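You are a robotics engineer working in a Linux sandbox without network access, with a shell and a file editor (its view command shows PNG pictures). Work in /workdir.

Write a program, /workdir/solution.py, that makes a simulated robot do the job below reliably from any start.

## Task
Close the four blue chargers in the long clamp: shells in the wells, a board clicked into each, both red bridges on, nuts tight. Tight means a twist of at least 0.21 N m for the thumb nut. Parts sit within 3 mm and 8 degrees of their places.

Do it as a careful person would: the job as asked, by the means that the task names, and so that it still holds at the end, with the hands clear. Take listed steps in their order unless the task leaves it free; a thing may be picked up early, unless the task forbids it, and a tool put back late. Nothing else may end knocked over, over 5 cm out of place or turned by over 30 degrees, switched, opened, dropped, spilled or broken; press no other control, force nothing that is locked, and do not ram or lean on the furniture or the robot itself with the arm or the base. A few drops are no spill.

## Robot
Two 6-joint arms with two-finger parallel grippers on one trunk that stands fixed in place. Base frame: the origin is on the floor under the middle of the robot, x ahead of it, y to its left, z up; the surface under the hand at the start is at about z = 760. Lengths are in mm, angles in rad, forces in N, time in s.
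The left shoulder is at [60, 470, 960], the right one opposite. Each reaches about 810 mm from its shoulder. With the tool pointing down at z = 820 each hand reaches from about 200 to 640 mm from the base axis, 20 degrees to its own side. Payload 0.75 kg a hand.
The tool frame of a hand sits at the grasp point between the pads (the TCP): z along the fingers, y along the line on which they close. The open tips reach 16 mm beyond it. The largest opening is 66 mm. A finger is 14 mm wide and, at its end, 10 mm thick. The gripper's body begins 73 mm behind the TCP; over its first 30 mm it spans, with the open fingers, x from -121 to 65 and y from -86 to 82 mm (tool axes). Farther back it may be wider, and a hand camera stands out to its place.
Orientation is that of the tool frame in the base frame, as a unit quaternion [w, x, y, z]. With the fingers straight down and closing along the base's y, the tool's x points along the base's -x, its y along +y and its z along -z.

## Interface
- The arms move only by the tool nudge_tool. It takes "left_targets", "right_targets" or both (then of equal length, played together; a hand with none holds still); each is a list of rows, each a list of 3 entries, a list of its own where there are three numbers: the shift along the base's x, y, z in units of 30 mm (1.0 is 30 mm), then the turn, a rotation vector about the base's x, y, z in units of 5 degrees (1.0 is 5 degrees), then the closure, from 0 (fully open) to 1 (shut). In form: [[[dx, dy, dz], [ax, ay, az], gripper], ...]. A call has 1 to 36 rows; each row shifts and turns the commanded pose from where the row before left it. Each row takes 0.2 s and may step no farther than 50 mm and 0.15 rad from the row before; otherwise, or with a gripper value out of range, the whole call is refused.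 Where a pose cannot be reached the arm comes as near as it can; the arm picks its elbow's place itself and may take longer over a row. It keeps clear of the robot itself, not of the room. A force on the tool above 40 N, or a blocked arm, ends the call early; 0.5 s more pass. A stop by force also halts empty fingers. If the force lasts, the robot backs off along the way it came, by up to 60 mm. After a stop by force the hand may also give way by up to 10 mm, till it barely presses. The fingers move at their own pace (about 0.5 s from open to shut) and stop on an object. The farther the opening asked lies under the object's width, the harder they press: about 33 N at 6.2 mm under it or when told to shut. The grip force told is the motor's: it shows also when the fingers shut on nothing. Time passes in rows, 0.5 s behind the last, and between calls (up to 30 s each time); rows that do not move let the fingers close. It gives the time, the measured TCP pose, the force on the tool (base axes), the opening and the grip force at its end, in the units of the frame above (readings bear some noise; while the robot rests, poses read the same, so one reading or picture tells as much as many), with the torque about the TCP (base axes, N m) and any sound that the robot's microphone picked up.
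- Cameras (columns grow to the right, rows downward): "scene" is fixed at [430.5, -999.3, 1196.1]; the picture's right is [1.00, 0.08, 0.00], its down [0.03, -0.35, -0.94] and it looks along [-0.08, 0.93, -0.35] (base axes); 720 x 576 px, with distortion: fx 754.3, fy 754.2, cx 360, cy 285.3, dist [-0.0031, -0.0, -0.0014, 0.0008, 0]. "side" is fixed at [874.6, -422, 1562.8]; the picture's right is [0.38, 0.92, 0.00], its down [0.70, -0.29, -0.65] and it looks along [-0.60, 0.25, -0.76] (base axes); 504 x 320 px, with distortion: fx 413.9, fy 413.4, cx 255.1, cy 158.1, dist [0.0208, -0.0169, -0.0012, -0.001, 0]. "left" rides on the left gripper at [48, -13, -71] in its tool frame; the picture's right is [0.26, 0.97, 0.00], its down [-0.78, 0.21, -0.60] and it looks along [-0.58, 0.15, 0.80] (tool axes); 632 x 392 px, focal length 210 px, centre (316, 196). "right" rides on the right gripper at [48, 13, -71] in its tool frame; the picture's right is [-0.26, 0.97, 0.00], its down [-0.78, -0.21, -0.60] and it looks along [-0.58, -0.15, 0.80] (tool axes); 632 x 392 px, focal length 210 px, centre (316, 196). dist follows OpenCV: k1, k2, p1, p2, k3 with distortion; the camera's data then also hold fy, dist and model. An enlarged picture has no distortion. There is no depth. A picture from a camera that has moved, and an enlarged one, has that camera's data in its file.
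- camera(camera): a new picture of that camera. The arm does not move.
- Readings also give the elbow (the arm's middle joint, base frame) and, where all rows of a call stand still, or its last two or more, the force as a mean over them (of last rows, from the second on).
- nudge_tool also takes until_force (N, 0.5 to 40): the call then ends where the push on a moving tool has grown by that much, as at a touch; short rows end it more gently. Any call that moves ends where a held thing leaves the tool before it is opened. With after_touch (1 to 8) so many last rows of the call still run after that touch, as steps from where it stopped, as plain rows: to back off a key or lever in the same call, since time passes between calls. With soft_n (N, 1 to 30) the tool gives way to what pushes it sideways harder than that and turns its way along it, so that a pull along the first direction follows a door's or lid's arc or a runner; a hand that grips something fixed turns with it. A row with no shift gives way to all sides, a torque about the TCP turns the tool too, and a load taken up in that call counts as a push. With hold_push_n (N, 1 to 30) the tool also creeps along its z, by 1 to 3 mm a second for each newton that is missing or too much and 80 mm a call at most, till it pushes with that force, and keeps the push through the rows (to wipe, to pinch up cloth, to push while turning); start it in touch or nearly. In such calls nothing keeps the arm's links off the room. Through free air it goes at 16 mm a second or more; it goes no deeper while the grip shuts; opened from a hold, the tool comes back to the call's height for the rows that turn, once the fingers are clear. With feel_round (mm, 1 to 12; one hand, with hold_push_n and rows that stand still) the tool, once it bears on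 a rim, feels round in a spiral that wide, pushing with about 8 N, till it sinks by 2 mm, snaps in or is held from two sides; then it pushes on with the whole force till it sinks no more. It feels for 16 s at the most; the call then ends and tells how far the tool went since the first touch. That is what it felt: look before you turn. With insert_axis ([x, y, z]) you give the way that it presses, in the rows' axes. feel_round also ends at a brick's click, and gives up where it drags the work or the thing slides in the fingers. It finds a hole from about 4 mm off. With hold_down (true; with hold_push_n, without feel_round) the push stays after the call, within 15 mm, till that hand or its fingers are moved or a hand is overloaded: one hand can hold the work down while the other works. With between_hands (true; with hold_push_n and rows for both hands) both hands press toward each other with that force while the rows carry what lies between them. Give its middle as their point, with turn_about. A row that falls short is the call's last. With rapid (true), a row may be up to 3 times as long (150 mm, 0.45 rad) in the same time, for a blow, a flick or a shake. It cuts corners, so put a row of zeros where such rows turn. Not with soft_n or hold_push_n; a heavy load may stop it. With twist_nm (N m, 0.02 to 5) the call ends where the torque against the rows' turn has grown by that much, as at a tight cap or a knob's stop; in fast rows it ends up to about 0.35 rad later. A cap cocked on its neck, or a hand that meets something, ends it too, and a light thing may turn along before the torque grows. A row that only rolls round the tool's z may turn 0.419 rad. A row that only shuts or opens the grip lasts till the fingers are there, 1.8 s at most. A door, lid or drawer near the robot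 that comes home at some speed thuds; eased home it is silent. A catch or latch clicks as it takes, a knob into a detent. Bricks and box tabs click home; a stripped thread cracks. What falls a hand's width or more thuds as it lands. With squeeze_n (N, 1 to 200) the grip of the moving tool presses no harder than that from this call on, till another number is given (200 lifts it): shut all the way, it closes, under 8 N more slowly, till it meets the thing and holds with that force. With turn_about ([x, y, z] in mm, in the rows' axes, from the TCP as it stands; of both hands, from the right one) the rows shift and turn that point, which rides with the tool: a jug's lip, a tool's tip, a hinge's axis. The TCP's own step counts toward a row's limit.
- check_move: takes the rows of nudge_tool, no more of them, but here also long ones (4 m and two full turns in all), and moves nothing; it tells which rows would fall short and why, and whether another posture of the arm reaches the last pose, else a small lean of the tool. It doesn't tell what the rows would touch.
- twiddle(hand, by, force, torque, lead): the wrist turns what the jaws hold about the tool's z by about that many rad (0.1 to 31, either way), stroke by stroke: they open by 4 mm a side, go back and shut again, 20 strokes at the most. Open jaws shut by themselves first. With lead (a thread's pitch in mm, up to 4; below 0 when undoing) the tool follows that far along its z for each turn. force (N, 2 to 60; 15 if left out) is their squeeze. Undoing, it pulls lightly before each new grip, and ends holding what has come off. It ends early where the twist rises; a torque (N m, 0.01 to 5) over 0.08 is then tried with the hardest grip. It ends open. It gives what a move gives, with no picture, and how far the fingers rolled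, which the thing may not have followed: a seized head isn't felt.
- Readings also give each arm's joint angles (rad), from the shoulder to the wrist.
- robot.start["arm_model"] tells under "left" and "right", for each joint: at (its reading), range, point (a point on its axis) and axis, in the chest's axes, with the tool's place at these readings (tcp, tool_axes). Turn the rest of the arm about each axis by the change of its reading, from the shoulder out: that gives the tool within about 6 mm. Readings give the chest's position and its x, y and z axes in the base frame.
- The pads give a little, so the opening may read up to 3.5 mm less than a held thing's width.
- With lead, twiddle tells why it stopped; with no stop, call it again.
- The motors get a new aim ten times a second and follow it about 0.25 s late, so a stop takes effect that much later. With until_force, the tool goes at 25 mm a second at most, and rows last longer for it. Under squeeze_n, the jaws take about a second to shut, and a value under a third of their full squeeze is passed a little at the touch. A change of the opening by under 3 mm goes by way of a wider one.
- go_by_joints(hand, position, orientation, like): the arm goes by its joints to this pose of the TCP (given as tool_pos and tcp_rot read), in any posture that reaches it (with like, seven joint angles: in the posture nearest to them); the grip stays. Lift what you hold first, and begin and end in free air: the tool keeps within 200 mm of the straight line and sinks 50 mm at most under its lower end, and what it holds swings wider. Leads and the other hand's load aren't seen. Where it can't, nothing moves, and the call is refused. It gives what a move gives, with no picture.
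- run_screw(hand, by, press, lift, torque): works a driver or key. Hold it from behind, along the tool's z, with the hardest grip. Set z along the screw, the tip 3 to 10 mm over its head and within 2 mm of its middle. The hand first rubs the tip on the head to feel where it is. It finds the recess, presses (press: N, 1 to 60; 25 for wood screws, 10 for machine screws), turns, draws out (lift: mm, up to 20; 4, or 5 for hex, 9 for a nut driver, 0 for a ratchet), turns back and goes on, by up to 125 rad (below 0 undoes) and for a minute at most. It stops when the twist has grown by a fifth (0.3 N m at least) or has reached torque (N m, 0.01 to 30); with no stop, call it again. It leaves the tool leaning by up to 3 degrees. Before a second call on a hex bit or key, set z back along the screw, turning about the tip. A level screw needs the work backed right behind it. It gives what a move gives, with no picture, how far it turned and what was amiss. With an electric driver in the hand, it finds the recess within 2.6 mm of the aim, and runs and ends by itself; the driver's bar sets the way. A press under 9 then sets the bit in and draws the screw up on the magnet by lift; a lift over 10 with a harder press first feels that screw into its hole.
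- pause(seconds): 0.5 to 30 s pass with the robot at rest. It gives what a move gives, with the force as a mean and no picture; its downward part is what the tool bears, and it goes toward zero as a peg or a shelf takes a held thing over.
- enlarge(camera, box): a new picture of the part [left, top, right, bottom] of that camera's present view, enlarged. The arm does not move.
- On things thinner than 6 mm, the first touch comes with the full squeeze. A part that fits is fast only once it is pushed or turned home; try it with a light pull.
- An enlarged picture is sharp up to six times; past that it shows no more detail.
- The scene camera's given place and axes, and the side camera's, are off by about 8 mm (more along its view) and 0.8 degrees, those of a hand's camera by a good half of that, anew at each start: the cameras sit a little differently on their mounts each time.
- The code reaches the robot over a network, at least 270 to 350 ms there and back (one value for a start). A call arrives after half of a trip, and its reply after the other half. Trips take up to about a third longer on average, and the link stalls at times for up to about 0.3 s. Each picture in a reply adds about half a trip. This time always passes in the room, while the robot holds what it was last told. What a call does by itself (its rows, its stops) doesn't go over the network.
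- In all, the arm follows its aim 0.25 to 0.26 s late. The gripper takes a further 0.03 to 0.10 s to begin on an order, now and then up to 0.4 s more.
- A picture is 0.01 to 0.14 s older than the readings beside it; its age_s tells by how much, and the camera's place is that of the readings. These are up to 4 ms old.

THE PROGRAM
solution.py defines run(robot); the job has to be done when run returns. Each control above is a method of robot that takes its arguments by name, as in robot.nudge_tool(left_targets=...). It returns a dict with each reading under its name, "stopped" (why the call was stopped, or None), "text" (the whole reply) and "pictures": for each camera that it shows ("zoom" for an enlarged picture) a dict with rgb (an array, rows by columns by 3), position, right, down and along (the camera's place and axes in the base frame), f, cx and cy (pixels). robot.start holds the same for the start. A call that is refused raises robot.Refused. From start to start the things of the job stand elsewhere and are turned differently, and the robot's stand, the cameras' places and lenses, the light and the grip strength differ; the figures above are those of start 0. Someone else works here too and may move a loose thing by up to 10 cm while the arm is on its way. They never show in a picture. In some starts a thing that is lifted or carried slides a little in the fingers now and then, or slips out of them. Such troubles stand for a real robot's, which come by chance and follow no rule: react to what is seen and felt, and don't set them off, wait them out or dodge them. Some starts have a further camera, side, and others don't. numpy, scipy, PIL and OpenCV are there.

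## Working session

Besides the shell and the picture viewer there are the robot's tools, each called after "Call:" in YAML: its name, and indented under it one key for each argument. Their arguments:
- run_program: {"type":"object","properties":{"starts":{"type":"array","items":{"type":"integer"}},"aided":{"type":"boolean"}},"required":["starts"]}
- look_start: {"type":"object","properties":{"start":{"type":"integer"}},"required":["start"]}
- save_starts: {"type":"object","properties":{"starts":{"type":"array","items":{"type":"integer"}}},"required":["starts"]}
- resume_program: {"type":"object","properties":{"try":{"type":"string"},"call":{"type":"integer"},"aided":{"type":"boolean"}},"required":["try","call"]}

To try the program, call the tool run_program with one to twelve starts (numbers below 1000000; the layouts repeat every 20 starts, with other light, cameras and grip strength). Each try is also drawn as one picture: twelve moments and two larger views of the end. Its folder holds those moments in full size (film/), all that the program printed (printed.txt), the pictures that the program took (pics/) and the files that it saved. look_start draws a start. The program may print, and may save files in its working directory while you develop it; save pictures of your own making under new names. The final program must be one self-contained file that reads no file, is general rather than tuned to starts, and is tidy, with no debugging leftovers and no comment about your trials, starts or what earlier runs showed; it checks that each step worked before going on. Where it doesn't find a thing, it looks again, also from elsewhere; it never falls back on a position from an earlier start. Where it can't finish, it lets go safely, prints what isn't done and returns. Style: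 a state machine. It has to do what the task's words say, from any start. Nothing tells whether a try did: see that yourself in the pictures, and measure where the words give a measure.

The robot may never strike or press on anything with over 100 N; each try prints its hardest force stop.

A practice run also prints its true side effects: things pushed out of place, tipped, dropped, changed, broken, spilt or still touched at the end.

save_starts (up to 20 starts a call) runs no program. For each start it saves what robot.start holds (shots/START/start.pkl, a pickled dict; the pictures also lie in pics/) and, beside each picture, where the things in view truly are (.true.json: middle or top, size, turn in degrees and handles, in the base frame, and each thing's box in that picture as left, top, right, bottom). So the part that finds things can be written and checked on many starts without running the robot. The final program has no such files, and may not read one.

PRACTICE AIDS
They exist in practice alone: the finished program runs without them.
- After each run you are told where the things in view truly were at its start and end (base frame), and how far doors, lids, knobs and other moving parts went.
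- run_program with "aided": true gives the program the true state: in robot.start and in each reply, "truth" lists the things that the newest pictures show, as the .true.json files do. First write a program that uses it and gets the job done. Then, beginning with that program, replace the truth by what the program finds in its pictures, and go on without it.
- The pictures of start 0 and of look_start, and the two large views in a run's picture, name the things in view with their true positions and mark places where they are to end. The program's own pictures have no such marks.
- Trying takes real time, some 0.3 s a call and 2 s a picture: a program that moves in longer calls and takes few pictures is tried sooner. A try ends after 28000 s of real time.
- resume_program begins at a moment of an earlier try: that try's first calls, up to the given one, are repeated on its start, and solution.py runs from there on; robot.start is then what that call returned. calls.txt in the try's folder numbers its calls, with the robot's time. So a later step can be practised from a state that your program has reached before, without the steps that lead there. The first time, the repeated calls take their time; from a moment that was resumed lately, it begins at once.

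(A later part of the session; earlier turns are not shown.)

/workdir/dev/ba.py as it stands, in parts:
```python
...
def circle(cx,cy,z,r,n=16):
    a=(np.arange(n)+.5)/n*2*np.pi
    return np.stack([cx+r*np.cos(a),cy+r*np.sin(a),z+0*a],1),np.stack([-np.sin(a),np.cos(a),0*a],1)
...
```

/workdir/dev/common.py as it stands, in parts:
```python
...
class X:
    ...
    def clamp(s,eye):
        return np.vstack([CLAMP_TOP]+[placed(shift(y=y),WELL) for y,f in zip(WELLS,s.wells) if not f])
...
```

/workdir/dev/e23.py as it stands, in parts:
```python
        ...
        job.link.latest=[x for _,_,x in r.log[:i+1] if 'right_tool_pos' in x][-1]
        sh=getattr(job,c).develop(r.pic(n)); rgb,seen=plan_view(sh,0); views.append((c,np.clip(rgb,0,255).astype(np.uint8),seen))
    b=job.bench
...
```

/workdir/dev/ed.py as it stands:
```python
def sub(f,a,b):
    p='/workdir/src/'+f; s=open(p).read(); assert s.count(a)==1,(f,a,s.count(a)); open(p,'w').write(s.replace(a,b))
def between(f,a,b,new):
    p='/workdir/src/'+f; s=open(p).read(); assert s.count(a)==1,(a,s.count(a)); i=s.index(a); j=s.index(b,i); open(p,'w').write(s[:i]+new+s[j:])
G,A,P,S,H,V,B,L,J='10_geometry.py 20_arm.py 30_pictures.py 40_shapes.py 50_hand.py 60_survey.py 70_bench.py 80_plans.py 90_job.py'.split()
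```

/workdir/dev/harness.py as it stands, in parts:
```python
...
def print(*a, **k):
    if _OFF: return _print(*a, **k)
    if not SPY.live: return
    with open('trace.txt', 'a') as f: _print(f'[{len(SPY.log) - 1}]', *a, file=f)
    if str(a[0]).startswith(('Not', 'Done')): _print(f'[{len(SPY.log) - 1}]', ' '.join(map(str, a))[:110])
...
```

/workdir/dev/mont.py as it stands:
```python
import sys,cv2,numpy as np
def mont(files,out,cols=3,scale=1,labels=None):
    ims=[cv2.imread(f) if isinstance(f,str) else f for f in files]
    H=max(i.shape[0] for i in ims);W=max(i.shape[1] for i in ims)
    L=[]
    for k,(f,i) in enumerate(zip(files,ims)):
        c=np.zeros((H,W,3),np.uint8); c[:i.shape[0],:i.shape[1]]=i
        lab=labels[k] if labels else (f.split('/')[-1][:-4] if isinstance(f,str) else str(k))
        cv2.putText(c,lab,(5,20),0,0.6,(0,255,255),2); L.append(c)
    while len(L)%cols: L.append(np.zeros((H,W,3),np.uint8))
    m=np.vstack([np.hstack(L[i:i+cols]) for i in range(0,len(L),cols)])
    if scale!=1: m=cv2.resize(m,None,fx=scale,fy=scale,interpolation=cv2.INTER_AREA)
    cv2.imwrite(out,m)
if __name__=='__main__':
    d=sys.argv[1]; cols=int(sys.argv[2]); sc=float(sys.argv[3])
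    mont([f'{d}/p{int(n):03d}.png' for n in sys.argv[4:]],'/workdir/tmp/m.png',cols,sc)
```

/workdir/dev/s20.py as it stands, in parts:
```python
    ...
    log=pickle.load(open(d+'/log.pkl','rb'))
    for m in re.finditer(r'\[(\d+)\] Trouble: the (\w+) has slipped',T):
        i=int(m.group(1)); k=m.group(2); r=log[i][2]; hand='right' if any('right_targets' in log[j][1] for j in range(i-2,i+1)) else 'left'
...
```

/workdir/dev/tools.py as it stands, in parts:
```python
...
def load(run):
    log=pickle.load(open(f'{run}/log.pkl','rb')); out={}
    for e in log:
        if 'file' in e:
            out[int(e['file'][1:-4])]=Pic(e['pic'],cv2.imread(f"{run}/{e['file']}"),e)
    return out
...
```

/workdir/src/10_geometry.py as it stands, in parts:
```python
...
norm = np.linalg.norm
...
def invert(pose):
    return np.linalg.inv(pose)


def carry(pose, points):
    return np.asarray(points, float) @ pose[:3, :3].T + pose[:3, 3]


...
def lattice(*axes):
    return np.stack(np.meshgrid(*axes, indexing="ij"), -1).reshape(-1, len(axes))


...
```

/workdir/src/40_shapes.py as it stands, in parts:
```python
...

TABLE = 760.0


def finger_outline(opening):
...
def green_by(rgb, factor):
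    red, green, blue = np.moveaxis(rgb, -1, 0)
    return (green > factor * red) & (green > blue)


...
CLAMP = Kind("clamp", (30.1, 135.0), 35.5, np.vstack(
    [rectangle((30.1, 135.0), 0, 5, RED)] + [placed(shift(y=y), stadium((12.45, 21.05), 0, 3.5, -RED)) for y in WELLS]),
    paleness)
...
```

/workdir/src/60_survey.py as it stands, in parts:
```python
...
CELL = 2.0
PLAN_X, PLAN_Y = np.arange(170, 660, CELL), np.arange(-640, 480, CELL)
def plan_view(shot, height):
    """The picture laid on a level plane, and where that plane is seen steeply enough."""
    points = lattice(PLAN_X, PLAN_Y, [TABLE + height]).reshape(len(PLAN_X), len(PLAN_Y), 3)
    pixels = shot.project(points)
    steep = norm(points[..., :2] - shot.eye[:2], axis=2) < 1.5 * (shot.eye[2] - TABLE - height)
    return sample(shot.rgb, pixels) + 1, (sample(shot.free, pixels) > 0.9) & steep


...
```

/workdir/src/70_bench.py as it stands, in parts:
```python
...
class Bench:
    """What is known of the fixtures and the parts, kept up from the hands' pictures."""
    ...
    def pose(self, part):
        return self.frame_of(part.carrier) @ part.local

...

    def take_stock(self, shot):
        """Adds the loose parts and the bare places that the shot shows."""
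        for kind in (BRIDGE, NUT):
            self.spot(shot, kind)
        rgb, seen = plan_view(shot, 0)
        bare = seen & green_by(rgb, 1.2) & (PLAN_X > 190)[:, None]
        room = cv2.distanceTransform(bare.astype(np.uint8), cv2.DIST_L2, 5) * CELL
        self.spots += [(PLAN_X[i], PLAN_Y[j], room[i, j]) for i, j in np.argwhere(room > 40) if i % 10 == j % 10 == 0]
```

View /workdir/tmp/m.png

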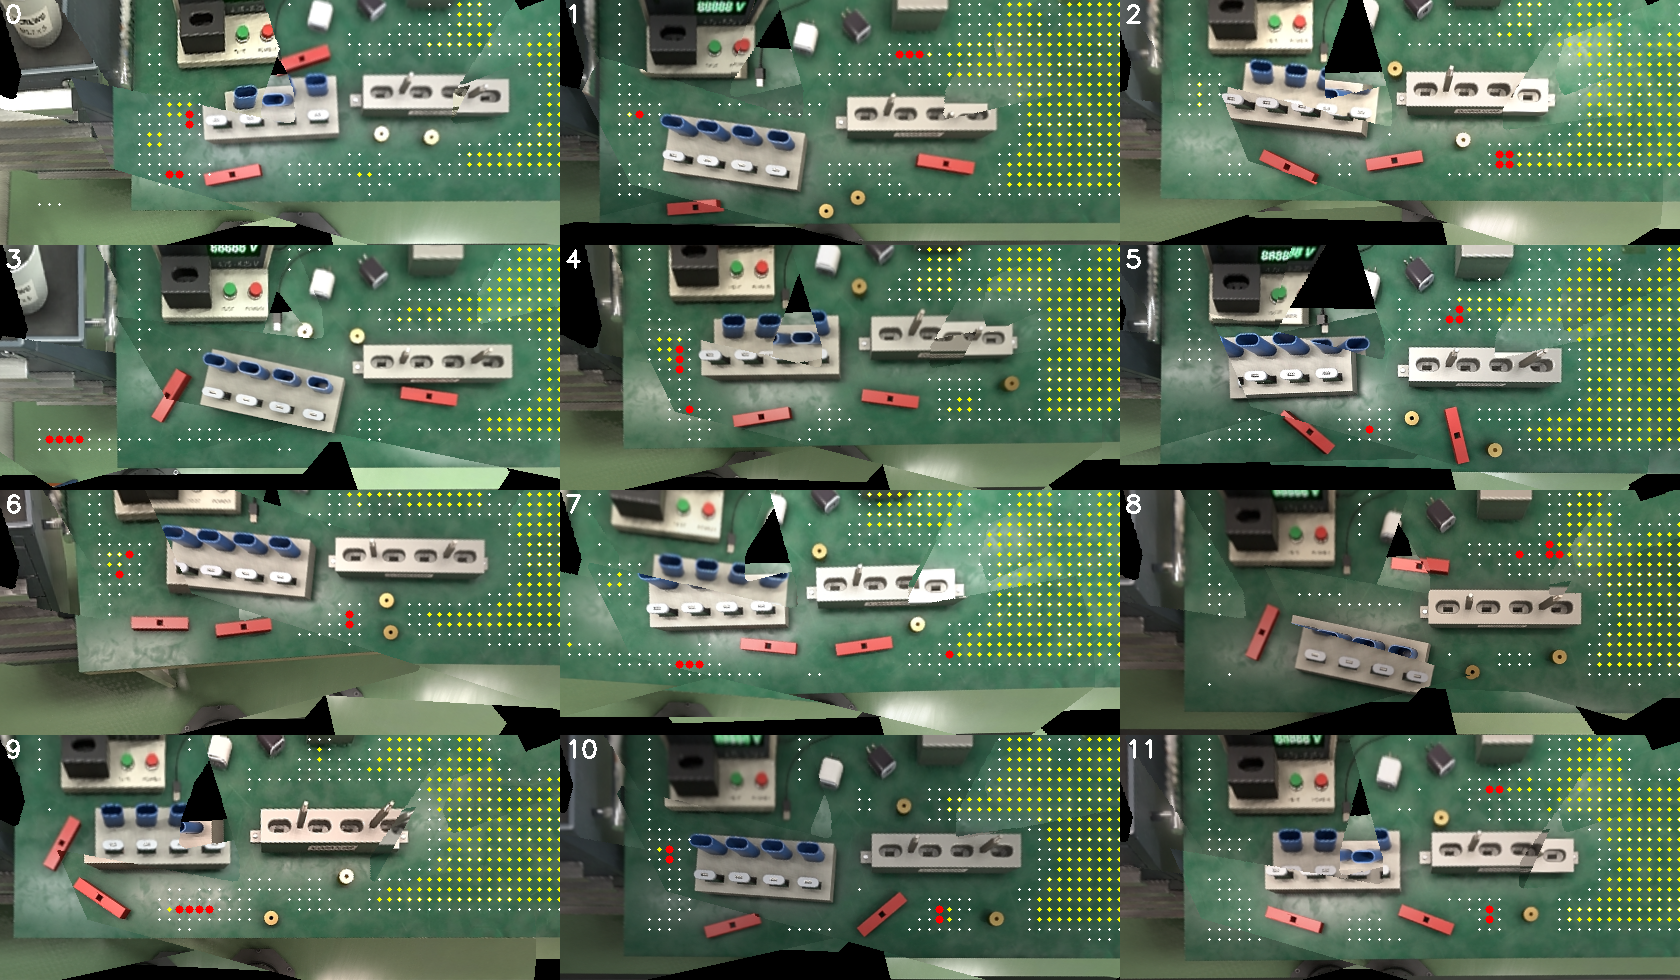

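View /workdir/tmp/m2.png

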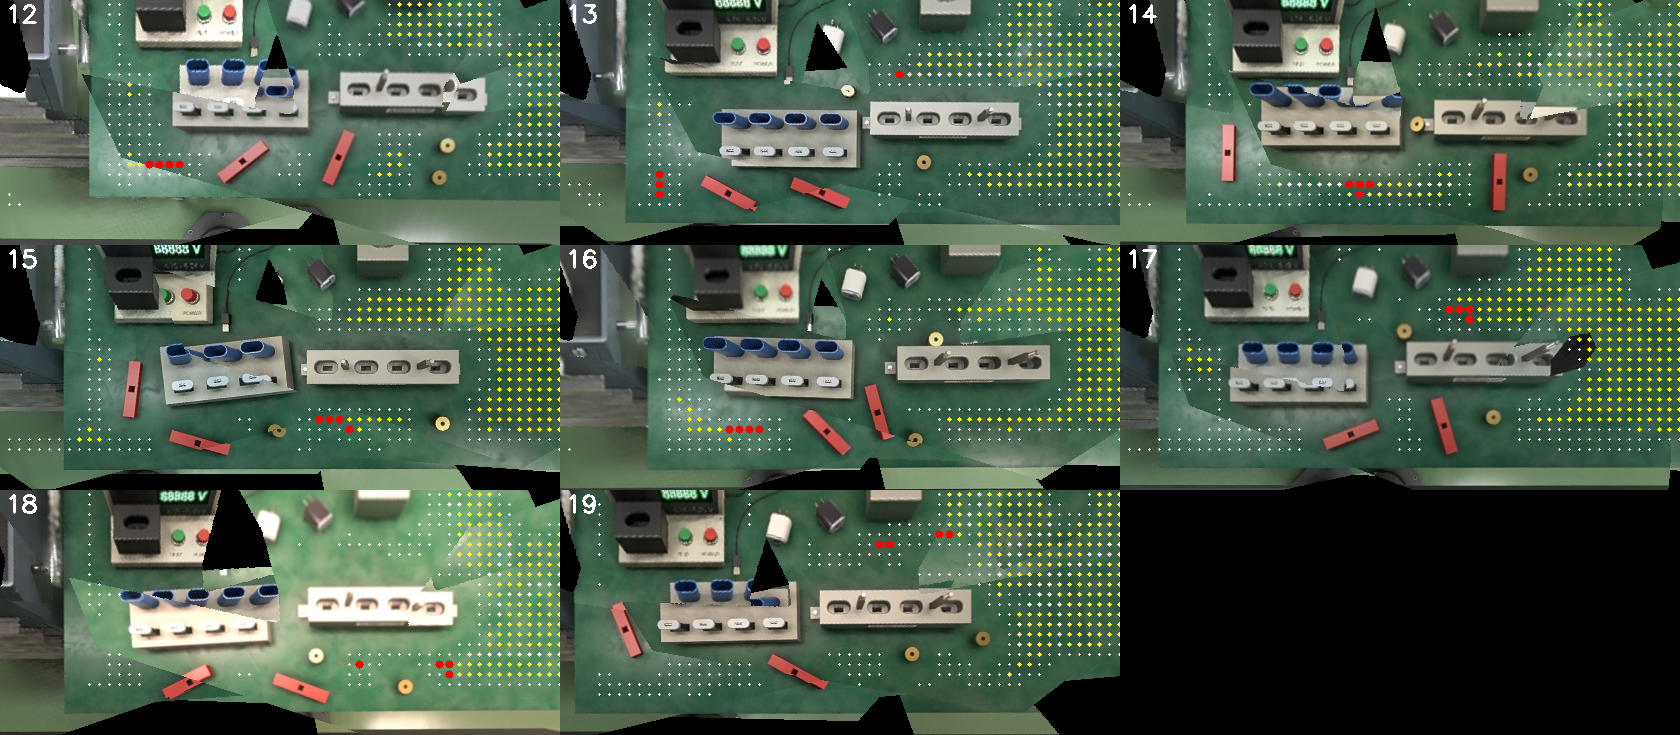

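```bash
cd /workdir; cat > dev/e25.py <<'E'
from ck import *
D=pickle.load(open('/workdir/tmp/plans.pkl','rb'))
P=lattice(PLAN_X,PLAN_Y,[0]).reshape(len(PLAN_X),len(PLAN_Y),3)
for nm,d in D.items():
    Lc=carry(invert(d['clamp']),P); mat=(Lc[...,0]>-170)&(Lc[...,1]<540); floor=(Lc[...,0]<-240)|(Lc[...,1]>680)
    s=nm[4:]
    for side in ('right','left'):
        M,F=[],[]
        for c,rgb,seen in d['views']:
            if c!=side: continue
            rgb=cv2.blur(rgb.astype(np.float32),(3,3)); g=seen&green_by(rgb,1.2)
            h=np.log(rgb[...,2]/rgb[...,0]); M.append(h[g&mat]); F.append(h[g&floor])
        M,F=np.concatenate(M),np.concatenate(F)
        q=lambda a,p: ' '.join(f'{x:5.2f}' for x in np.percentile(a,p)) if len(a)>50 else ' '*(6*len(p)-1)
        s+=f' | {side[0]} mat {q(M,[1,10,50])} floor n{len(F):5d} {q(F,[50,90,99])}'
    print(s)
E
cd dev; python3 e25.py
```

```text
start161 | r mat -0.05  0.02  0.14 floor n    0                   | l mat -0.12 -0.02  0.08 floor n    0                  
start162 | r mat  0.07  0.12  0.26 floor n 5157 -0.07 -0.06 -0.05 | l mat -0.03  0.07  0.17 floor n 2491 -0.09 -0.08  0.01
start163 | r mat -0.03  0.03  0.15 floor n    1                   | l mat -0.03  0.09  0.24 floor n 8724 -0.10 -0.08  0.07
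start165 | r mat  0.00  0.08  0.20 floor n    0                   | l mat -0.01  0.10  0.22 floor n 1763 -0.07 -0.06  0.16
start166 | r mat  0.06  0.13  0.27 floor n10196 -0.06 -0.05 -0.04 | l mat -0.00  0.16  0.28 floor n23665 -0.02  0.03  0.21
start167 | r mat  0.10  0.16  0.28 floor n 6980 -0.05 -0.03 -0.02 | l mat  0.02  0.14  0.27 floor n 4688 -0.03 -0.02 -0.01
start168 | r mat  0.01  0.07  0.17 floor n    0                   | l mat -0.10  0.02  0.11 floor n    0                  
start169 | r mat  0.02  0.07  0.21 floor n 2263 -0.11 -0.10 -0.09 | l mat -0.03  0.07  0.19 floor n 2510 -0.09 -0.09 -0.08
start172 | r mat  0.06  0.11  0.24 floor n   36                   | l mat -0.05  0.04  0.13 floor n    7                  
start174 | r mat  0.14  0.21  0.34 floor n    0                   | l mat  0.05  0.15  0.30 floor n 4590 -0.03 -0.02  0.14
start178 | r mat  0.06  0.12  0.23 floor n    0                   | l mat -0.01  0.10  0.23 floor n 2172 -0.10 -0.09  0.13
start179 | r mat  0.05  0.12  0.25 floor n    0                   | l mat -0.03  0.06  0.20 floor n    0                  
start180 | r mat -0.02  0.03  0.14 floor n    0                   | l mat -0.06  0.04  0.15 floor n 1361 -0.15 -0.14 -0.13
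start183 | r mat  0.02  0.10  0.20 floor n    0                   | l mat  0.00  0.09  0.21 floor n  641 -0.10 -0.09  0.12
start184 | r mat  0.06  0.12  0.27 floor n 7084 -0.05 -0.03 -0.02 | l mat -0.04  0.10  0.23 floor n 9241 -0.07  0.14  0.18
start185 | r mat  0.06  0.13  0.25 floor n    0                   | l mat  0.00  0.10  0.24 floor n  651 -0.09 -0.08  0.15
start187 | r mat  0.06  0.12  0.23 floor n  149 -0.10 -0.08 -0.08 | l mat  0.02  0.13  0.24 floor n 1798 -0.08 -0.06 -0.05
start190 | r mat  0.03  0.13  0.24 floor n    8                   | l mat  0.01  0.12  0.25 floor n 2118 -0.10 -0.09 -0.08
start191 | r mat  0.07  0.13  0.27 floor n    7                   | l mat -0.09  0.06  0.18 floor n  151 -0.13 -0.12 -0.11
start193 | r mat -0.04  0.04  0.14 floor n    0                   | l mat -0.05  0.07  0.20 floor n 1455 -0.13 -0.12 -0.12
start195 | r mat -0.01  0.05  0.17 floor n    0                   | l mat -0.06  0.05  0.17 floor n 2896 -0.15 -0.14 -0.14
start196 | r mat -0.05  0.02  0.12 floor n    0                   | l mat -0.04  0.07  0.20 floor n 5414 -0.12 -0.11 -0.08
start197 | r mat  0.14  0.21  0.34 floor n  284  0.03  0.04  0.06 | l mat  0.05  0.16  0.31 floor n 1128 -0.02 -0.01  0.13
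start199 | r mat -0.03  0.02  0.13 floor n    0                   | l mat -0.06  0.06  0.18 floor n    0                  
start200 | r mat -0.03  0.05  0.17 floor n   64 -0.14 -0.13 -0.12 | l mat -0.01  0.10  0.24 floor n13100 -0.06 -0.03  0.15
start203 | r mat -0.06  0.02  0.11 floor n    0                   | l mat -0.02  0.07  0.20 floor n 1201 -0.11 -0.11  0.03
start211 | r mat  0.01  0.06  0.18 floor n    0                   | l mat -0.06  0.05  0.17 floor n    1                  
start213 | r mat -0.02  0.03  0.13 floor n    0                   | l mat -0.03  0.07  0.18 floor n 1282 -0.13 -0.13 -0.12
start215 | r mat  0.02  0.08  0.20 floor n    7                   | l mat  0.05  0.16  0.34 floor n 5859  0.01  0.17  0.23
start216 | r mat  0.09  0.15  0.28 floor n  286 -0.03 -0.02 -0.01 | l mat  0.04  0.14  0.30 floor n 8507 -0.01  0.02  0.18
start220 | r mat  0.06  0.13  0.24 floor n  735 -0.06 -0.05 -0.05 | l mat -0.06  0.06  0.17 floor n11612 -0.13 -0.12 -0.12
start222 | r mat  0.08  0.14  0.26 floor n 5438 -0.07 -0.05 -0.04 | l mat  0.05  0.15  0.28 floor n 5338 -0.00  0.01  0.20
start227 | r mat  0.10  0.16  0.31 floor n 6265 -0.00  0.01  0.03 | l mat  0.01  0.13  0.26 floor n 6627 -0.03 -0.02 -0.00
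start233 | r mat  0.07  0.14  0.26 floor n   50                   | l mat  0.03  0.14  0.28 floor n 3778 -0.04 -0.03 -0.03
start236 | r mat  0.06  0.13  0.26 floor n   80 -0.05 -0.03  0.00 | l mat  0.09  0.21  0.36 floor n 8640  0.05  0.06  0.19
start237 | r mat  0.04  0.13  0.25 floor n   33                   | l mat  0.05  0.15  0.32 floor n 1756 -0.01  0.19  0.22
start1001 | r mat  0.00  0.06  0.18 floor n    0                   | l mat -0.01  0.09  0.20 floor n 1325 -0.08 -0.06  0.18
start1002 | r mat  0.00  0.07  0.17 floor n    0                   | l mat -0.07  0.02  0.10 floor n    0                  
start1003 | r mat  0.02  0.09  0.20 floor n    0                   | l mat -0.01  0.09  0.24 floor n11847 -0.07 -0.05  0.14
start1004 | r mat  0.01  0.09  0.20 floor n  387 -0.14 -0.13 -0.13 | l mat -0.08  0.05  0.16 floor n 2945 -0.16 -0.15 -0.14
start1006 | r mat  0.03  0.10  0.20 floor n  284 -0.12 -0.12 -0.12 | l mat -0.08  0.07  0.17 floor n  203  0.04  0.10  0.12
start1007 | r mat  0.03  0.10  0.21 floor n  190 -0.11 -0.09 -0.09 | l mat -0.04  0.07  0.18 floor n    0                  
start1008 | r mat -0.02  0.03  0.13 floor n    0                   | l mat -0.07  0.02  0.12 floor n    0                  
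start1009 | r mat -0.02  0.04  0.13 floor n    0                   | l mat -0.02  0.10  0.22 floor n 2495 -0.08 -0.07 -0.06
start1012 | r mat  0.08  0.13  0.26 floor n  544 -0.05 -0.04 -0.03 | l mat  0.02  0.10  0.21 floor n 9199 -0.07 -0.06 -0.05
start1014 | r mat -0.03  0.03  0.16 floor n    0                   | l mat  0.00  0.13  0.28 floor n 6143 -0.06  0.14  0.19
start1016 | r mat -0.01  0.09  0.20 floor n    3                   | l mat  0.00  0.11  0.24 floor n 6311 -0.08 -0.07  0.02
start1018 | r mat -0.10 -0.06  0.02 floor n    0                   | l mat -0.09  0.04  0.13 floor n    6                  
```

```bash
cd /workdir; cat > /tmp/e.py <<'E'
from ed import *
between(B,'''        rgb, seen = plan_view(shot, 0)
        bare =''','''        self.spots +=''','''        room = cv2.distanceTransform(self.bare_mat(shot).astype(np.uint8), cv2.DIST_L2, 5) * CELL
''')
sub(B,'''    def take_stock(self, shot):''','''    def bare_mat(self, shot):
        """Where the plan shows the mat. The floor past its edge is green too, but warmer than the mat round the clamp."""
        rgb, seen = plan_view(shot, 0)
        ahead = (PLAN_X - self.atlas.pose(CLAMP)[0, 3])[:, None]
        green = seen & green_by(rgb, 1.2) & (ahead > -MAT_DEPTH)
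        warmth = cv2.blur(np.log(rgb[..., 0] / rgb[..., 2]), (3, 3))
        sure = warmth[green & (abs(ahead) < MAT_DEPTH / 2)]
        return green & (warmth < (np.median(sure) + 0.2 if len(sure) > 1000 else -np.inf))

    def take_stock(self, shot):''')
sub(S,'''TABLE = 760.0
''','''TABLE = 760.0
MAT_DEPTH = 200.0       # how far the mat reaches from the clamp toward the robot
''')
E
cd dev; PYTHONPATH=. python3 /tmp/e.py
cat > e24.py <<'E'
from ck import *
import types
D=pickle.load(open('/workdir/tmp/plans.pkl','rb'))
def px(x,y): return (int((PLAN_Y[-1]-y)/CELL),int((PLAN_X[-1]-x)/CELL))
tiles={}
for nm,d in D.items():
    lay=int(nm.split('start')[1])%20
    im=np.zeros((len(PLAN_X),len(PLAN_Y),3),np.uint8); spots=[]; old=[]
    me=types.SimpleNamespace(atlas=types.SimpleNamespace(pose=lambda f:d['clamp']))
    for c,rgb,seen in d['views'][::-1]:
        im[seen]=rgb[seen]
        globals()['plan_view']=lambda s,h:(rgb.astype(np.float32)+.01,seen)
        for lst,bare in ((spots,Bench.bare_mat(me,None)),(old,seen&green_by(rgb.astype(np.float32),1.2)&(PLAN_X>190)[:,None])):
            room=cv2.distanceTransform(bare.astype(np.uint8),cv2.DIST_L2,5)*CELL
            lst+=[(PLAN_X[i],PLAN_Y[j],room[i,j]) for i,j in np.argwhere(room>40) if i%10==j%10==0]
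    def stat(sp):
        a=np.array(sp); Lc=carry(invert(d['clamp']),np.c_[a[:,:2],0*a[:,0]]); off=(Lc[:,0]<-185)|(Lc[:,1]>590)
        return f'{len({(x,y) for x,y,r in sp}):4d} roomy {len({(x,y) for x,y,r in sp if r>66}):4d} off {off.sum():3d} off-roomy {(off&(a[:,2]>66)).sum():3d} minx {Lc[:,0].min():.0f} maxy {Lc[:,1].max():.0f}'
    print(nm,lay,'old',stat(old),'| new',stat(spots))
    im=np.ascontiguousarray(im[::-1,::-1,::-1])
    for x,y,r in spots: cv2.circle(im,px(x,y),2 if r>66 else 1,(0,255,255) if r>66 else (255,255,255),-1)
    for x,y in sorted({(x,y) for x,y,r in spots if r>66},key=lambda s:norm(np.subtract(s,(300,0))))[:4]: cv2.circle(im,px(x,y),4,(0,0,255),-1)
    cv2.putText(im,str(lay),(5,22),0,.8,(255,255,255),2); tiles[lay]=im
tiles=[tiles[k] for k in sorted(tiles)]
cv2.imwrite('/workdir/tmp/m.png',np.vstack([np.hstack(tiles[i:i+3]) for i in range(0,12,3)]))
tiles.append(tiles[-1]*0)
cv2.imwrite('/workdir/tmp/m2.png',np.vstack([np.hstack(tiles[i:i+3]) for i in range(12,21,3)]))
E
python3 e24.py
```

```text
Traceback (most recent call last):
  File "/workdir/dev/e24.py", line 13, in <module>
    for lst,bare in ((spots,Bench.bare_mat(me,None)),(old,seen&green_by(rgb.astype(np.float32),1.2)&(PLAN_X>190)[:,None])):
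                            ~~~~~~~~~~~~~~^^^^^^^^^
  File "<string>", line 1091, in bare_mat
  File "<string>", line 837, in plan_view
AttributeError: 'NoneType' object has no attribute 'project'
```

```bash
cd /workdir; for d in runs/041_* runs/045_*; do echo "$d: $(grep -v popped $d/printed.txt | sed 's/Trouble: the //; s/ mm over its seat\.//; s/stopped //; s/Done.*/DONE/' | tr '\n' ';') pops $(grep -c popped $d/printed.txt)"; done; cat src/20_arm.py
```

```text
runs/041_start1100: fingers sank too far down the shell.;fingers sank too far down the board.;DONE; pops 1
runs/041_start1102: shell 9;board 17;board 18;board 15;board 32;board 33;DONE; pops 2
runs/041_start1103: shell 12;shell 15;board 33;board 34;bridge 4;right arm was stopped: in row 9 (right hand): the held thing left the tool; the commanded pose is now the measured one.;nut has slipped out of the fingers.;DONE; pops 5
runs/041_start1105: nut is not yet tight.;DONE; pops 2
runs/041_start1107: shell 8;shell 10;board 17;fingers sank too far down the board.;nut is not where it was.;DONE; pops 12
runs/041_start1109: shell 8;shell 8;fingers sank too far down the shell.;board 15;board 16;board 15;board 34;board 35;fingers sank too far down the bridge.;bridge 6;bridge 5;right arm was stopped: in row 8 (right hand): the held thing left the tool; the commanded pose is now the measured one.;bridge has slipped out of the fingers.;DONE; pops 2
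runs/041_start1110: fingers sank too far down the shell.;board 33;fingers sank too far down the board.;board 33;bridge is not where it was.;DONE; pops 7
runs/041_start1111: shell 17;board 33;board 34;board 14;board 15;board 15;right arm was stopped: in row 8 (right hand): the held thing left the tool; the commanded pose is now the measured one.;bridge has slipped out of the fingers.;Trouble: no bridge was found within reach.;Trouble: no bridge was found within reach.;Not done: 1 x bridge.;Not done: 2 x nut.; pops 0
runs/041_start1113: board 33;DONE; pops 3
runs/041_start1115: board 35;board 16;board 6;board 16;board 18;board 33;bridge is not where it was.;right arm was stopped: in row 11 (right hand): the held thing left the tool; the commanded pose is now the measured one.;bridge has slipped out of the fingers.;DONE; pops 4
runs/041_start1117: shell 8;board 18;board 33;board 14;board 15;board 15;board 4;board 16;board 16;board 15;board 18;fingers closed to 0 mm on the bridge.;bridge is not where it was.;DONE; pops 1
runs/041_start1119: board 15;board 16;board 34;board 17;board 15;DONE; pops 0
runs/045_start1111: shell 8;fingers sank too far down the shell.;shell 8;shell 9;fingers sank too far down the board.;board 36;board 37;board 37;board 36;board 37;board 37;board 37;DONE; pops 3
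runs/045_start1120: board 33;fingers sank too far down the board.;DONE; pops 1
runs/045_start1121: shell 14;board 17;DONE; pops 5
runs/045_start1122: shell 9;board 36;board 17;board 18;board 15;board 18;DONE; pops 1
runs/045_start1124: right arm was stopped: in row 11 (right hand): the held thing left the tool; the commanded pose is now the measured one.;nut has slipped out of the fingers.;DONE; pops 3
runs/045_start1126: board 36;board 35;board 36;board 35;board 35;bridge is not seen in its seat.;Trouble: no bridge was found within reach.;Trouble: no bridge was found within reach.;Not done: 1 x bridge.;Not done: 2 x nut.; pops 0
runs/045_start1128: board 34;board 33;board 34;DONE; pops 0
runs/045_start1131: shell 8;board 39;DONE; pops 8
runs/045_start1132: board 33;board 33;fingers sank too far down the board.;board 15;board 15;board 15;board 15;board 16;board 15;board 19;board 15;board 16;board 15;board 15;board 15;board 17;board 15;board 18;DONE; pops 0
runs/045_start1134: shell 15;shell 8;shell 16;shell 15;board 35;board 14;nut lies askew in the fingers.;DONE; pops 2
runs/045_start1136: shell is not where it was.;shell is not where it was.;shell is not where it was.;board 34;board is not where it was.;board is not where it was.;bridge is not where it was.;bridge is not where it was.;DONE; pops 9
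runs/045_start1138: shell 8;board 15;DONE; pops 13
# ------------------------------------------------------------------ the arms

DOWN = turn(y=180)          # fingers down, closing along y
ACROSS = turn(z=-90) @ DOWN     # the tool in the frame of a part that it grips across its width
FULL_OPENING = 66.0
TIP_X, TIP_Z = 3.3, 16.0    # middle of the fingertips in the tool frame
FREE_FORCE = 2.0            # the upward force that friction feigns in a free descent
STILL = [0.0, 0.0, 0.0]


def closure_for(opening):
    return float(np.clip(1 - opening / FULL_OPENING, 0, 1))


class Trouble(Exception):
    """A step did not work; the message says what was seen or felt, the weight how much patience it costs."""

    def __init__(self, message, weight=1):
        super().__init__(message)
        self.weight = weight


class Arm:
    """Kinematics of one arm, and moves that close the loop on its readings."""

    def __init__(self, link, name):
        self.link, self.name = link, name
        self.side = 1 if name == "right" else -1
        model = link.robot.start["arm_model"][name]
        shoulder, elbow, wrist = (np.array(model["point"][i]) for i in (1, 3, 5))
        self.shoulder = shoulder + link.robot.start["chest position"]
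        self.upper, self.fore = norm(elbow - shoulder), norm(wrist - elbow)
        self.hand = norm(model["tcp"] - wrist)
        self.crook = np.arctan2(60, 300)
        self.limits = np.delete(model["range"], 2, axis=0)
        self.offsets = np.zeros(6)      # true joint angles less their readings
        self.closure = 0.0
        self.command = self.joints_at(self.told)
        self.lead = np.zeros(6)         # how far each joint's command is ahead for the sake of its friction

    def read(self, what):
        return self.link.latest[f"{self.name}_{what}"]

    @property
    def told(self):
        w, x, y, z = self.read("tcp_rot")
        return frame(self.read("tool_pos"), Rotation.from_quat([x, y, z, w]).as_matrix())

    @property
    def joints(self):
        return self.joints_at(self.told) + self.offsets

    @property
    def pose(self):
        return self.pose_at(self.joints)

    @property
    def opening(self):
        return self.read("width")

    @property
    def force(self):
        return np.array(self.link.latest.get(f"{self.name}_mean force", self.read("contact_force")))

    @property
    def twist(self):
        """The torque against a clockwise turn about the fingers."""
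        return -self.told[:3, 2] @ self.read("ft_torque")

    def wrist(self, pose):
        return pose[:3, 3] - pose[:3, 2] * self.hand

    def stretch(self, pose):
        """What is left of the arm's length at this pose."""
        return self.upper + self.fore - norm(self.wrist(pose) - self.shoulder)

    def pose_at(self, joints):
        q = np.degrees(joints * [self.side, 1, 1, self.side, 1, self.side])
        crook = np.degrees(self.crook)
        return (shift(*self.shoulder) @ turn(z=q[0]) @ turn(y=q[1] + crook) @ shift(z=self.upper)
                @ turn(y=q[2] - crook) @ shift(z=self.fore) @ turn(z=q[3]) @ turn(y=q[4])
                @ turn(z=q[5]) @ shift(z=self.hand))

    def joints_at(self, pose):
        out = self.wrist(pose) - self.shoulder
        cosine = (out @ out - self.upper ** 2 - self.fore ** 2) / (2 * self.upper * self.fore)
        bend = np.arccos(np.clip(cosine, -1, 1))
        rise = (np.arctan2(norm(out[:2]), out[2])
                - np.arctan2(self.fore * np.sin(bend), self.upper + self.fore * np.cos(bend)))
        yaw = np.arctan2(out[1], out[0])
        hand = (turn(z=np.degrees(yaw)) @ turn(y=np.degrees(rise + bend))).T @ pose
        return np.array([self.side * yaw, rise - self.crook, bend + self.crook,
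                         self.side * np.arctan2(hand[1, 2], hand[0, 2]), np.arccos(hand[2, 2]),
                         self.side * np.arctan2(hand[2, 1], -hand[2, 0])])

    def reaches(self, pose, spare=8.0):
        if self.stretch(pose) < spare:
            return False
        joints = self.joints_at(pose)
        return bool(np.all(joints > self.limits[:, 0] + 0.1) and np.all(joints < self.limits[:, 1] - 0.1))

    def dead_band(self, pose):
        """How far, in rad, each joint's command must lead before the joint moves; the shoulder's grows with its load."""
        out = norm((self.wrist(pose) - self.shoulder)[:2])
        return np.array([3.0, 3 + 0.026 * out, 7.0, 2.5, 3.0, 3.5]) / 1000

    def send(self, commands, rest=0, **options):
        """Commands a path of joint readings, then stands still for some rows."""
        rows = []
        for command in commands:
            step, self.command = gap(self.pose_at(self.command), self.pose_at(command)), command
            parts = int(max(norm(step[:3]) / 48, norm(step[3:]) / 8.5)) + 1
            rows += [[(step[:3] / parts / 30).tolist(), (step[3:] / parts / 5).tolist(), self.closure]] * parts
        rows += [[STILL, STILL, self.closure]] * rest
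        for first in range(0, len(rows), 36):
            reply = self.link.call("nudge_tool", **{f"{self.name}_targets": rows[first:first + 36]}, **options)
            if reply["stopped"]:
                self.command, self.lead = self.joints_at(self.told), np.zeros(6)
                raise Trouble(f"the {self.name} arm was stopped: {reply['stopped']}", weight=4)

    def take_command(self):
        """Sets the command to the present pose, so that it is exactly known from here on."""
        self.command, self.lead = self.joints_at(self.told), np.zeros(6)
        self.link.call("go_by_joints", hand=self.name, position=self.read("tool_pos"),
                       orientation=self.read("tcp_rot"), like=self.read("joint angles"))

    def play(self, path, rest=0, **options):
        """Runs through a path of joint angles; the command of a joint that turns back first crosses its dead band."""
        last, commands = self.joints, []
        sag = self.command - self.lead - last
        for joints in path:
            way, last = np.clip((joints - last) / 0.002, -1, 1), joints
            self.lead = self.lead + abs(way) * (np.sign(way) * self.dead_band(self.pose_at(joints)) - self.lead)
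            commands.append(joints + sag + self.lead)
        self.send(commands, rest, **options)

    def roll(self, angle, nudge=STILL, **options):
        """Turns the last joint to an angle, while the tool's command shifts by the nudge."""
        change = self.joints_at(shift(*nudge) @ self.pose_at(self.command)) - self.command
        change[5] = angle - self.command[5]
        count = int(abs(change[5]) / 0.147) + 1
        self.send(self.command + np.outer(np.arange(1, count + 1) / count, change), **options)

    def steer(self, miss, point):
        """One small step of a point that rides with the tool. The stiff elbow is never turned back for a correction."""
        joints, here = self.joints, self.pose @ point
        slopes = np.transpose([gap(here, self.pose_at(joints + 0.001 * unit) @ point) for unit in np.eye(6)])
        vertical = np.linalg.solve(slopes, [0, 0, miss[2], 0, 0, 0])
        change = np.zeros(6)
        change[2] = np.clip(np.linalg.solve(slopes, miss)[2], *sorted([0, 1.6 * vertical[2]]))
        rising = miss[2] != 0
        weights = np.array([3, 3, 2 * rising, 0.5, 0.5, 1.5])
        free = np.array([True, rising, False, True, True, True])
        change[free] = np.linalg.lstsq(slopes[:, free] * weights[:, None], (miss - slopes @ change) * weights)[0]
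        self.play([joints + change / 1000 * part for part in (1 / 3, 2 / 3, 1)])

    def lower(self, goal, point, mouth, aim=0.8, push=6.0, until=lambda: False):
        """Lets a point down to the goal, lined up to within aim at the height of the mouth. Tells whether it met something."""
        free_forces, pauses = [FREE_FORCE], 0
        for _ in range(70):
            miss = gap(self.pose @ point, goal)
            height, aside = -miss[2], norm(miss[:2])
            if height < 0.8:
                return False
            step, gain = min(height, max(3.0, (height - mouth) / 3)), 0.45
            if height < mouth - 3:
                gain *= max(0.0, 1 - 1 / max(aside, 1))
            elif aside > aim + 0.3 * max(height - step - mouth, 0) and pauses < 8:
                step, gain, pauses = 0.0, 0.7, pauses + 1
            self.steer(np.r_[miss[:2] * gain, -step, miss[3:] * 0.45], point)
            if until() or self.force[2] > np.median(free_forces) + push:
                return True
            if step and height + gap(self.pose @ point, goal)[2] > step / 2:
                free_forces.append(self.force[2])
        raise Trouble(f"the {self.name} hand did not get down")

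    def rise(self, height, step=8.0):
        """Goes straight up in corrected steps."""
        goal = shift(z=height) @ self.pose
        for _ in range(20):
            miss = gap(self.pose, goal)
            if miss[2] < 3:
                return
            self.steer(np.r_[miss[:2] * 0.6, min(miss[2], step), miss[3:] * 0.45], np.eye(4))
        raise Trouble(f"the {self.name} hand did not get up")

    def drawn_in(self, pose):
        """The pose, moved level toward the shoulder if it is out of reach."""
        out = self.wrist(pose) - self.shoulder
        level = np.sqrt((self.upper + self.fore - 10) ** 2 - out[2] ** 2)
        return shift(*out[:2] * min(level / norm(out[:2]) - 1, 0)) @ pose

    def attitude(self, pose):
        """Wrist place, lean and spin of a pose, with the spin counted as the last joint can follow."""
        flipped = pose @ DOWN
        axis = np.cross([0, 0, 1], flipped[:3, 2])
        lean = axis / max(norm(axis), 1e-9) * lean_of(flipped)
        out = self.wrist(pose) - self.shoulder
        bearing = np.degrees(np.arctan2(out[1], out[0]))
        return np.r_[self.wrist(pose), lean, bearing + wrap(heading(turn(*-lean) @ flipped) - bearing)]

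    def sweep(self, *goals, pace=35.0):
        """A long move through free air, by way of the given poses."""
        path, last = [], self.attitude(self.pose)
        for goal in goals:
            change = self.attitude(goal) - last
            count = int(1.3 * max(norm(change[:3]) / pace, norm(change[3:]) / 7.5)) + 1
            for t in np.arange(1, count + 1) / count:
                at = last + change * (t + t * t * (3 - 2 * t)) / 2
                pose = shift(*at[:3]) @ turn(*at[3:6]) @ turn(z=at[6]) @ DOWN @ shift(z=self.hand)
                path.append(self.joints_at(pose))
            last = last + change
        self.play(path, rest=1)

    def set_opening(self, opening, **options):
        self.closure = closure_for(opening)
        self.play([], rest=3, **options)


class Link:
    """The robot's calls, its newest readings and how many boards it has heard click home and stay there."""

    def __init__(self, robot):
        self.robot, self.latest, self.clicks = robot, robot.start, 0

    def call(self, control, **arguments):
        try:
            reply = getattr(self.robot, control)(**arguments)
        except self.robot.Refused as refusal:
            raise Trouble(f"{control} was refused: {refusal}") from refusal
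        if "right_tool_pos" in reply:
            self.latest = reply
        heard = str(reply.get("heard"))
        self.clicks += heard.count("snap") - heard.count("pop")
        return reply
```

```bash
cd /workdir/dev; sed -i "s/globals()\['plan_view'\]=/sys.modules['ck'].plan_view=/" e24.py; python3 e24.py
```

```text
031_start161 1 old  346 roomy  194 off   0 off-roomy   0 minx -160 maxy 589 | new  338 roomy  189 off   0 off-roomy   0 minx -145 maxy 589
031_start162 2 old  397 roomy  216 off  22 off-roomy   0 minx -211 maxy 594 | new  363 roomy  207 off   9 off-roomy   0 minx -151 maxy 594
031_start163 3 old  263 roomy  105 off   3 off-roomy   0 minx -162 maxy 744 | new  231 roomy  105 off   0 off-roomy   0 minx -142 maxy 584
031_start165 5 old  429 roomy  223 off   5 off-roomy   0 minx -153 maxy 691 | new  414 roomy  213 off   1 off-roomy   0 minx -153 maxy 591
031_start166 6 old  339 roomy  126 off  79 off-roomy   7 minx -262 maxy 800 | new  261 roomy  110 off  31 off-roomy   4 minx -144 maxy 639
031_start167 7 old  445 roomy  260 off   8 off-roomy   0 minx -213 maxy 603 | new  413 roomy  257 off   4 off-roomy   0 minx -157 maxy 603
031_start168 8 old  307 roomy  174 off   0 off-roomy   0 minx -144 maxy 582 | new  304 roomy  172 off   0 off-roomy   0 minx -144 maxy 582
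031_start169 9 old  452 roomy  248 off   0 off-roomy   0 minx -179 maxy 578 | new  432 roomy  224 off   0 off-roomy   0 minx -161 maxy 578
031_start172 12 old  280 roomy  132 off   3 off-roomy   0 minx -168 maxy 593 | new  273 roomy  131 off   3 off-roomy   0 minx -148 maxy 593
031_start174 14 old  409 roomy  205 off   0 off-roomy   0 minx -161 maxy 586 | new  404 roomy  196 off   0 off-roomy   0 minx -161 maxy 586
031_start178 18 old  367 roomy  184 off   0 off-roomy   0 minx -162 maxy 579 | new  357 roomy  181 off   0 off-roomy   0 minx -142 maxy 579
031_start179 19 old  438 roomy  255 off   0 off-roomy   0 minx -160 maxy 580 | new  411 roomy  234 off   0 off-roomy   0 minx -144 maxy 580
034_start180 0 old  275 roomy  118 off   0 off-roomy   0 minx -156 maxy 582 | new  270 roomy  116 off   0 off-roomy   0 minx -156 maxy 582
034_start183 3 old  219 roomy   95 off   0 off-roomy   0 minx -144 maxy 583 | new  218 roomy   95 off   0 off-roomy   0 minx -144 maxy 583
034_start184 4 old  481 roomy  251 off  95 off-roomy  14 minx -217 maxy 740 | new  349 roomy  187 off   7 off-roomy   0 minx -157 maxy 596
034_start185 5 old  423 roomy  243 off   7 off-roomy   0 minx -154 maxy 595 | new  407 roomy  215 off   6 off-roomy   0 minx -154 maxy 595
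034_start187 7 old  395 roomy  253 off   0 off-roomy   0 minx -177 maxy 585 | new  391 roomy  250 off   0 off-roomy   0 minx -160 maxy 585
034_start190 10 old  344 roomy  199 off   0 off-roomy   0 minx -163 maxy 579 | new  326 roomy  182 off   0 off-roomy   0 minx -145 maxy 579
034_start191 11 old  370 roomy  195 off   5 off-roomy   0 minx -160 maxy 597 | new  366 roomy  188 off   5 off-roomy   0 minx -160 maxy 597
034_start193 13 old  394 roomy  208 off   0 off-roomy   0 minx -161 maxy 583 | new  380 roomy  186 off   0 off-roomy   0 minx -161 maxy 583
034_start195 15 old  361 roomy  195 off   0 off-roomy   0 minx -162 maxy 581 | new  347 roomy  194 off   0 off-roomy   0 minx -144 maxy 581
034_start196 16 old  298 roomy  135 off   0 off-roomy   0 minx -146 maxy 589 | new  296 roomy  135 off   0 off-roomy   0 minx -146 maxy 589
034_start197 17 old  422 roomy  237 off   0 off-roomy   0 minx -166 maxy 590 | new  399 roomy  226 off   0 off-roomy   0 minx -146 maxy 590
034_start199 19 old  413 roomy  212 off   0 off-roomy   0 minx -162 maxy 580 | new  389 roomy  197 off   0 off-roomy   0 minx -144 maxy 580
036_start200 0 old  292 roomy   95 off  23 off-roomy   3 minx -196 maxy 837 | new  250 roomy   91 off   2 off-roomy   0 minx -149 maxy 593
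036_start203 3 old  186 roomy   84 off   4 off-roomy   0 minx -143 maxy 601 | new  186 roomy   84 off   4 off-roomy   0 minx -143 maxy 601
036_start211 11 old  353 roomy  170 off   5 off-roomy   0 minx -160 maxy 598 | new  341 roomy  168 off   5 off-roomy   0 minx -143 maxy 598
036_start213 13 old  357 roomy  177 off   0 off-roomy   0 minx -161 maxy 582 | new  338 roomy  163 off   0 off-roomy   0 minx -158 maxy 582
036_start215 15 old  388 roomy  189 off  29 off-roomy   1 minx -161 maxy 741 | new  350 roomy  177 off   0 off-roomy   0 minx -141 maxy 581
036_start216 16 old  365 roomy  164 off  19 off-roomy   0 minx -165 maxy 787 | new  332 roomy  152 off   0 off-roomy   0 minx -145 maxy 587
038_start220 0 old  284 roomy   91 off   4 off-roomy   0 minx -203 maxy 779 | new  265 roomy   87 off   0 off-roomy   0 minx -147 maxy 579
038_start222 2 old  403 roomy  223 off  12 off-roomy   0 minx -214 maxy 690 | new  384 roomy  221 off   9 off-roomy   0 minx -153 maxy 594
038_start227 7 old  512 roomy  307 off  81 off-roomy   9 minx -220 maxy 639 | new  405 roomy  265 off   4 off-roomy   0 minx -159 maxy 600
038_start233 13 old  394 roomy  218 off   9 off-roomy   0 minx -164 maxy 743 | new  357 roomy  200 off   0 off-roomy   0 minx -144 maxy 585
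038_start236 16 old  389 roomy  170 off  28 off-roomy   0 minx -167 maxy 789 | new  339 roomy  164 off   0 off-roomy   0 minx -147 maxy 589
038_start237 17 old  444 roomy  228 off   8 off-roomy   0 minx -164 maxy 689 | new  397 roomy  213 off   1 off-roomy   0 minx -144 maxy 609
039_start1001 1 old  421 roomy  239 off   0 off-roomy   0 minx -163 maxy 590 | new  405 roomy  219 off   0 off-roomy   0 minx -143 maxy 590
039_start1002 2 old  337 roomy  188 off   1 off-roomy   0 minx -150 maxy 593 | new  334 roomy  188 off   1 off-roomy   0 minx -150 maxy 593
039_start1003 3 old  269 roomy  113 off  30 off-roomy   4 minx -163 maxy 783 | new  240 roomy  109 off   1 off-roomy   0 minx -145 maxy 601
039_start1004 4 old  347 roomy  182 off   4 off-roomy   0 minx -186 maxy 595 | new  332 roomy  170 off   2 off-roomy   0 minx -154 maxy 595
039_start1006 6 old  256 roomy  114 off  27 off-roomy   2 minx -164 maxy 639 | new  246 roomy  114 off  27 off-roomy   2 minx -145 maxy 639
039_start1007 7 old  430 roomy  263 off  11 off-roomy   1 minx -166 maxy 635 | new  412 roomy  260 off  11 off-roomy   1 minx -154 maxy 635
039_start1008 8 old  278 roomy  147 off   0 off-roomy   0 minx -145 maxy 580 | new  276 roomy  146 off   0 off-roomy   0 minx -145 maxy 580
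039_start1009 9 old  391 roomy  217 off   0 off-roomy   0 minx -182 maxy 579 | new  379 roomy  212 off   0 off-roomy   0 minx -144 maxy 579
039_start1012 12 old  332 roomy  139 off  19 off-roomy   0 minx -216 maxy 793 | new  310 roomy  135 off  12 off-roomy   0 minx -154 maxy 596
039_start1014 14 old  417 roomy  210 off   5 off-roomy   0 minx -163 maxy 743 | new  396 roomy  190 off   0 off-roomy   0 minx -161 maxy 586
039_start1016 16 old  355 roomy  148 off   2 off-roomy   0 minx -161 maxy 788 | new  329 roomy  136 off   0 off-roomy   0 minx -145 maxy 588
039_start1018 18 old  293 roomy  154 off   0 off-roomy   0 minx -146 maxy 579 | new  291 roomy  154 off   0 off-roomy   0 minx -146 maxy 579
```

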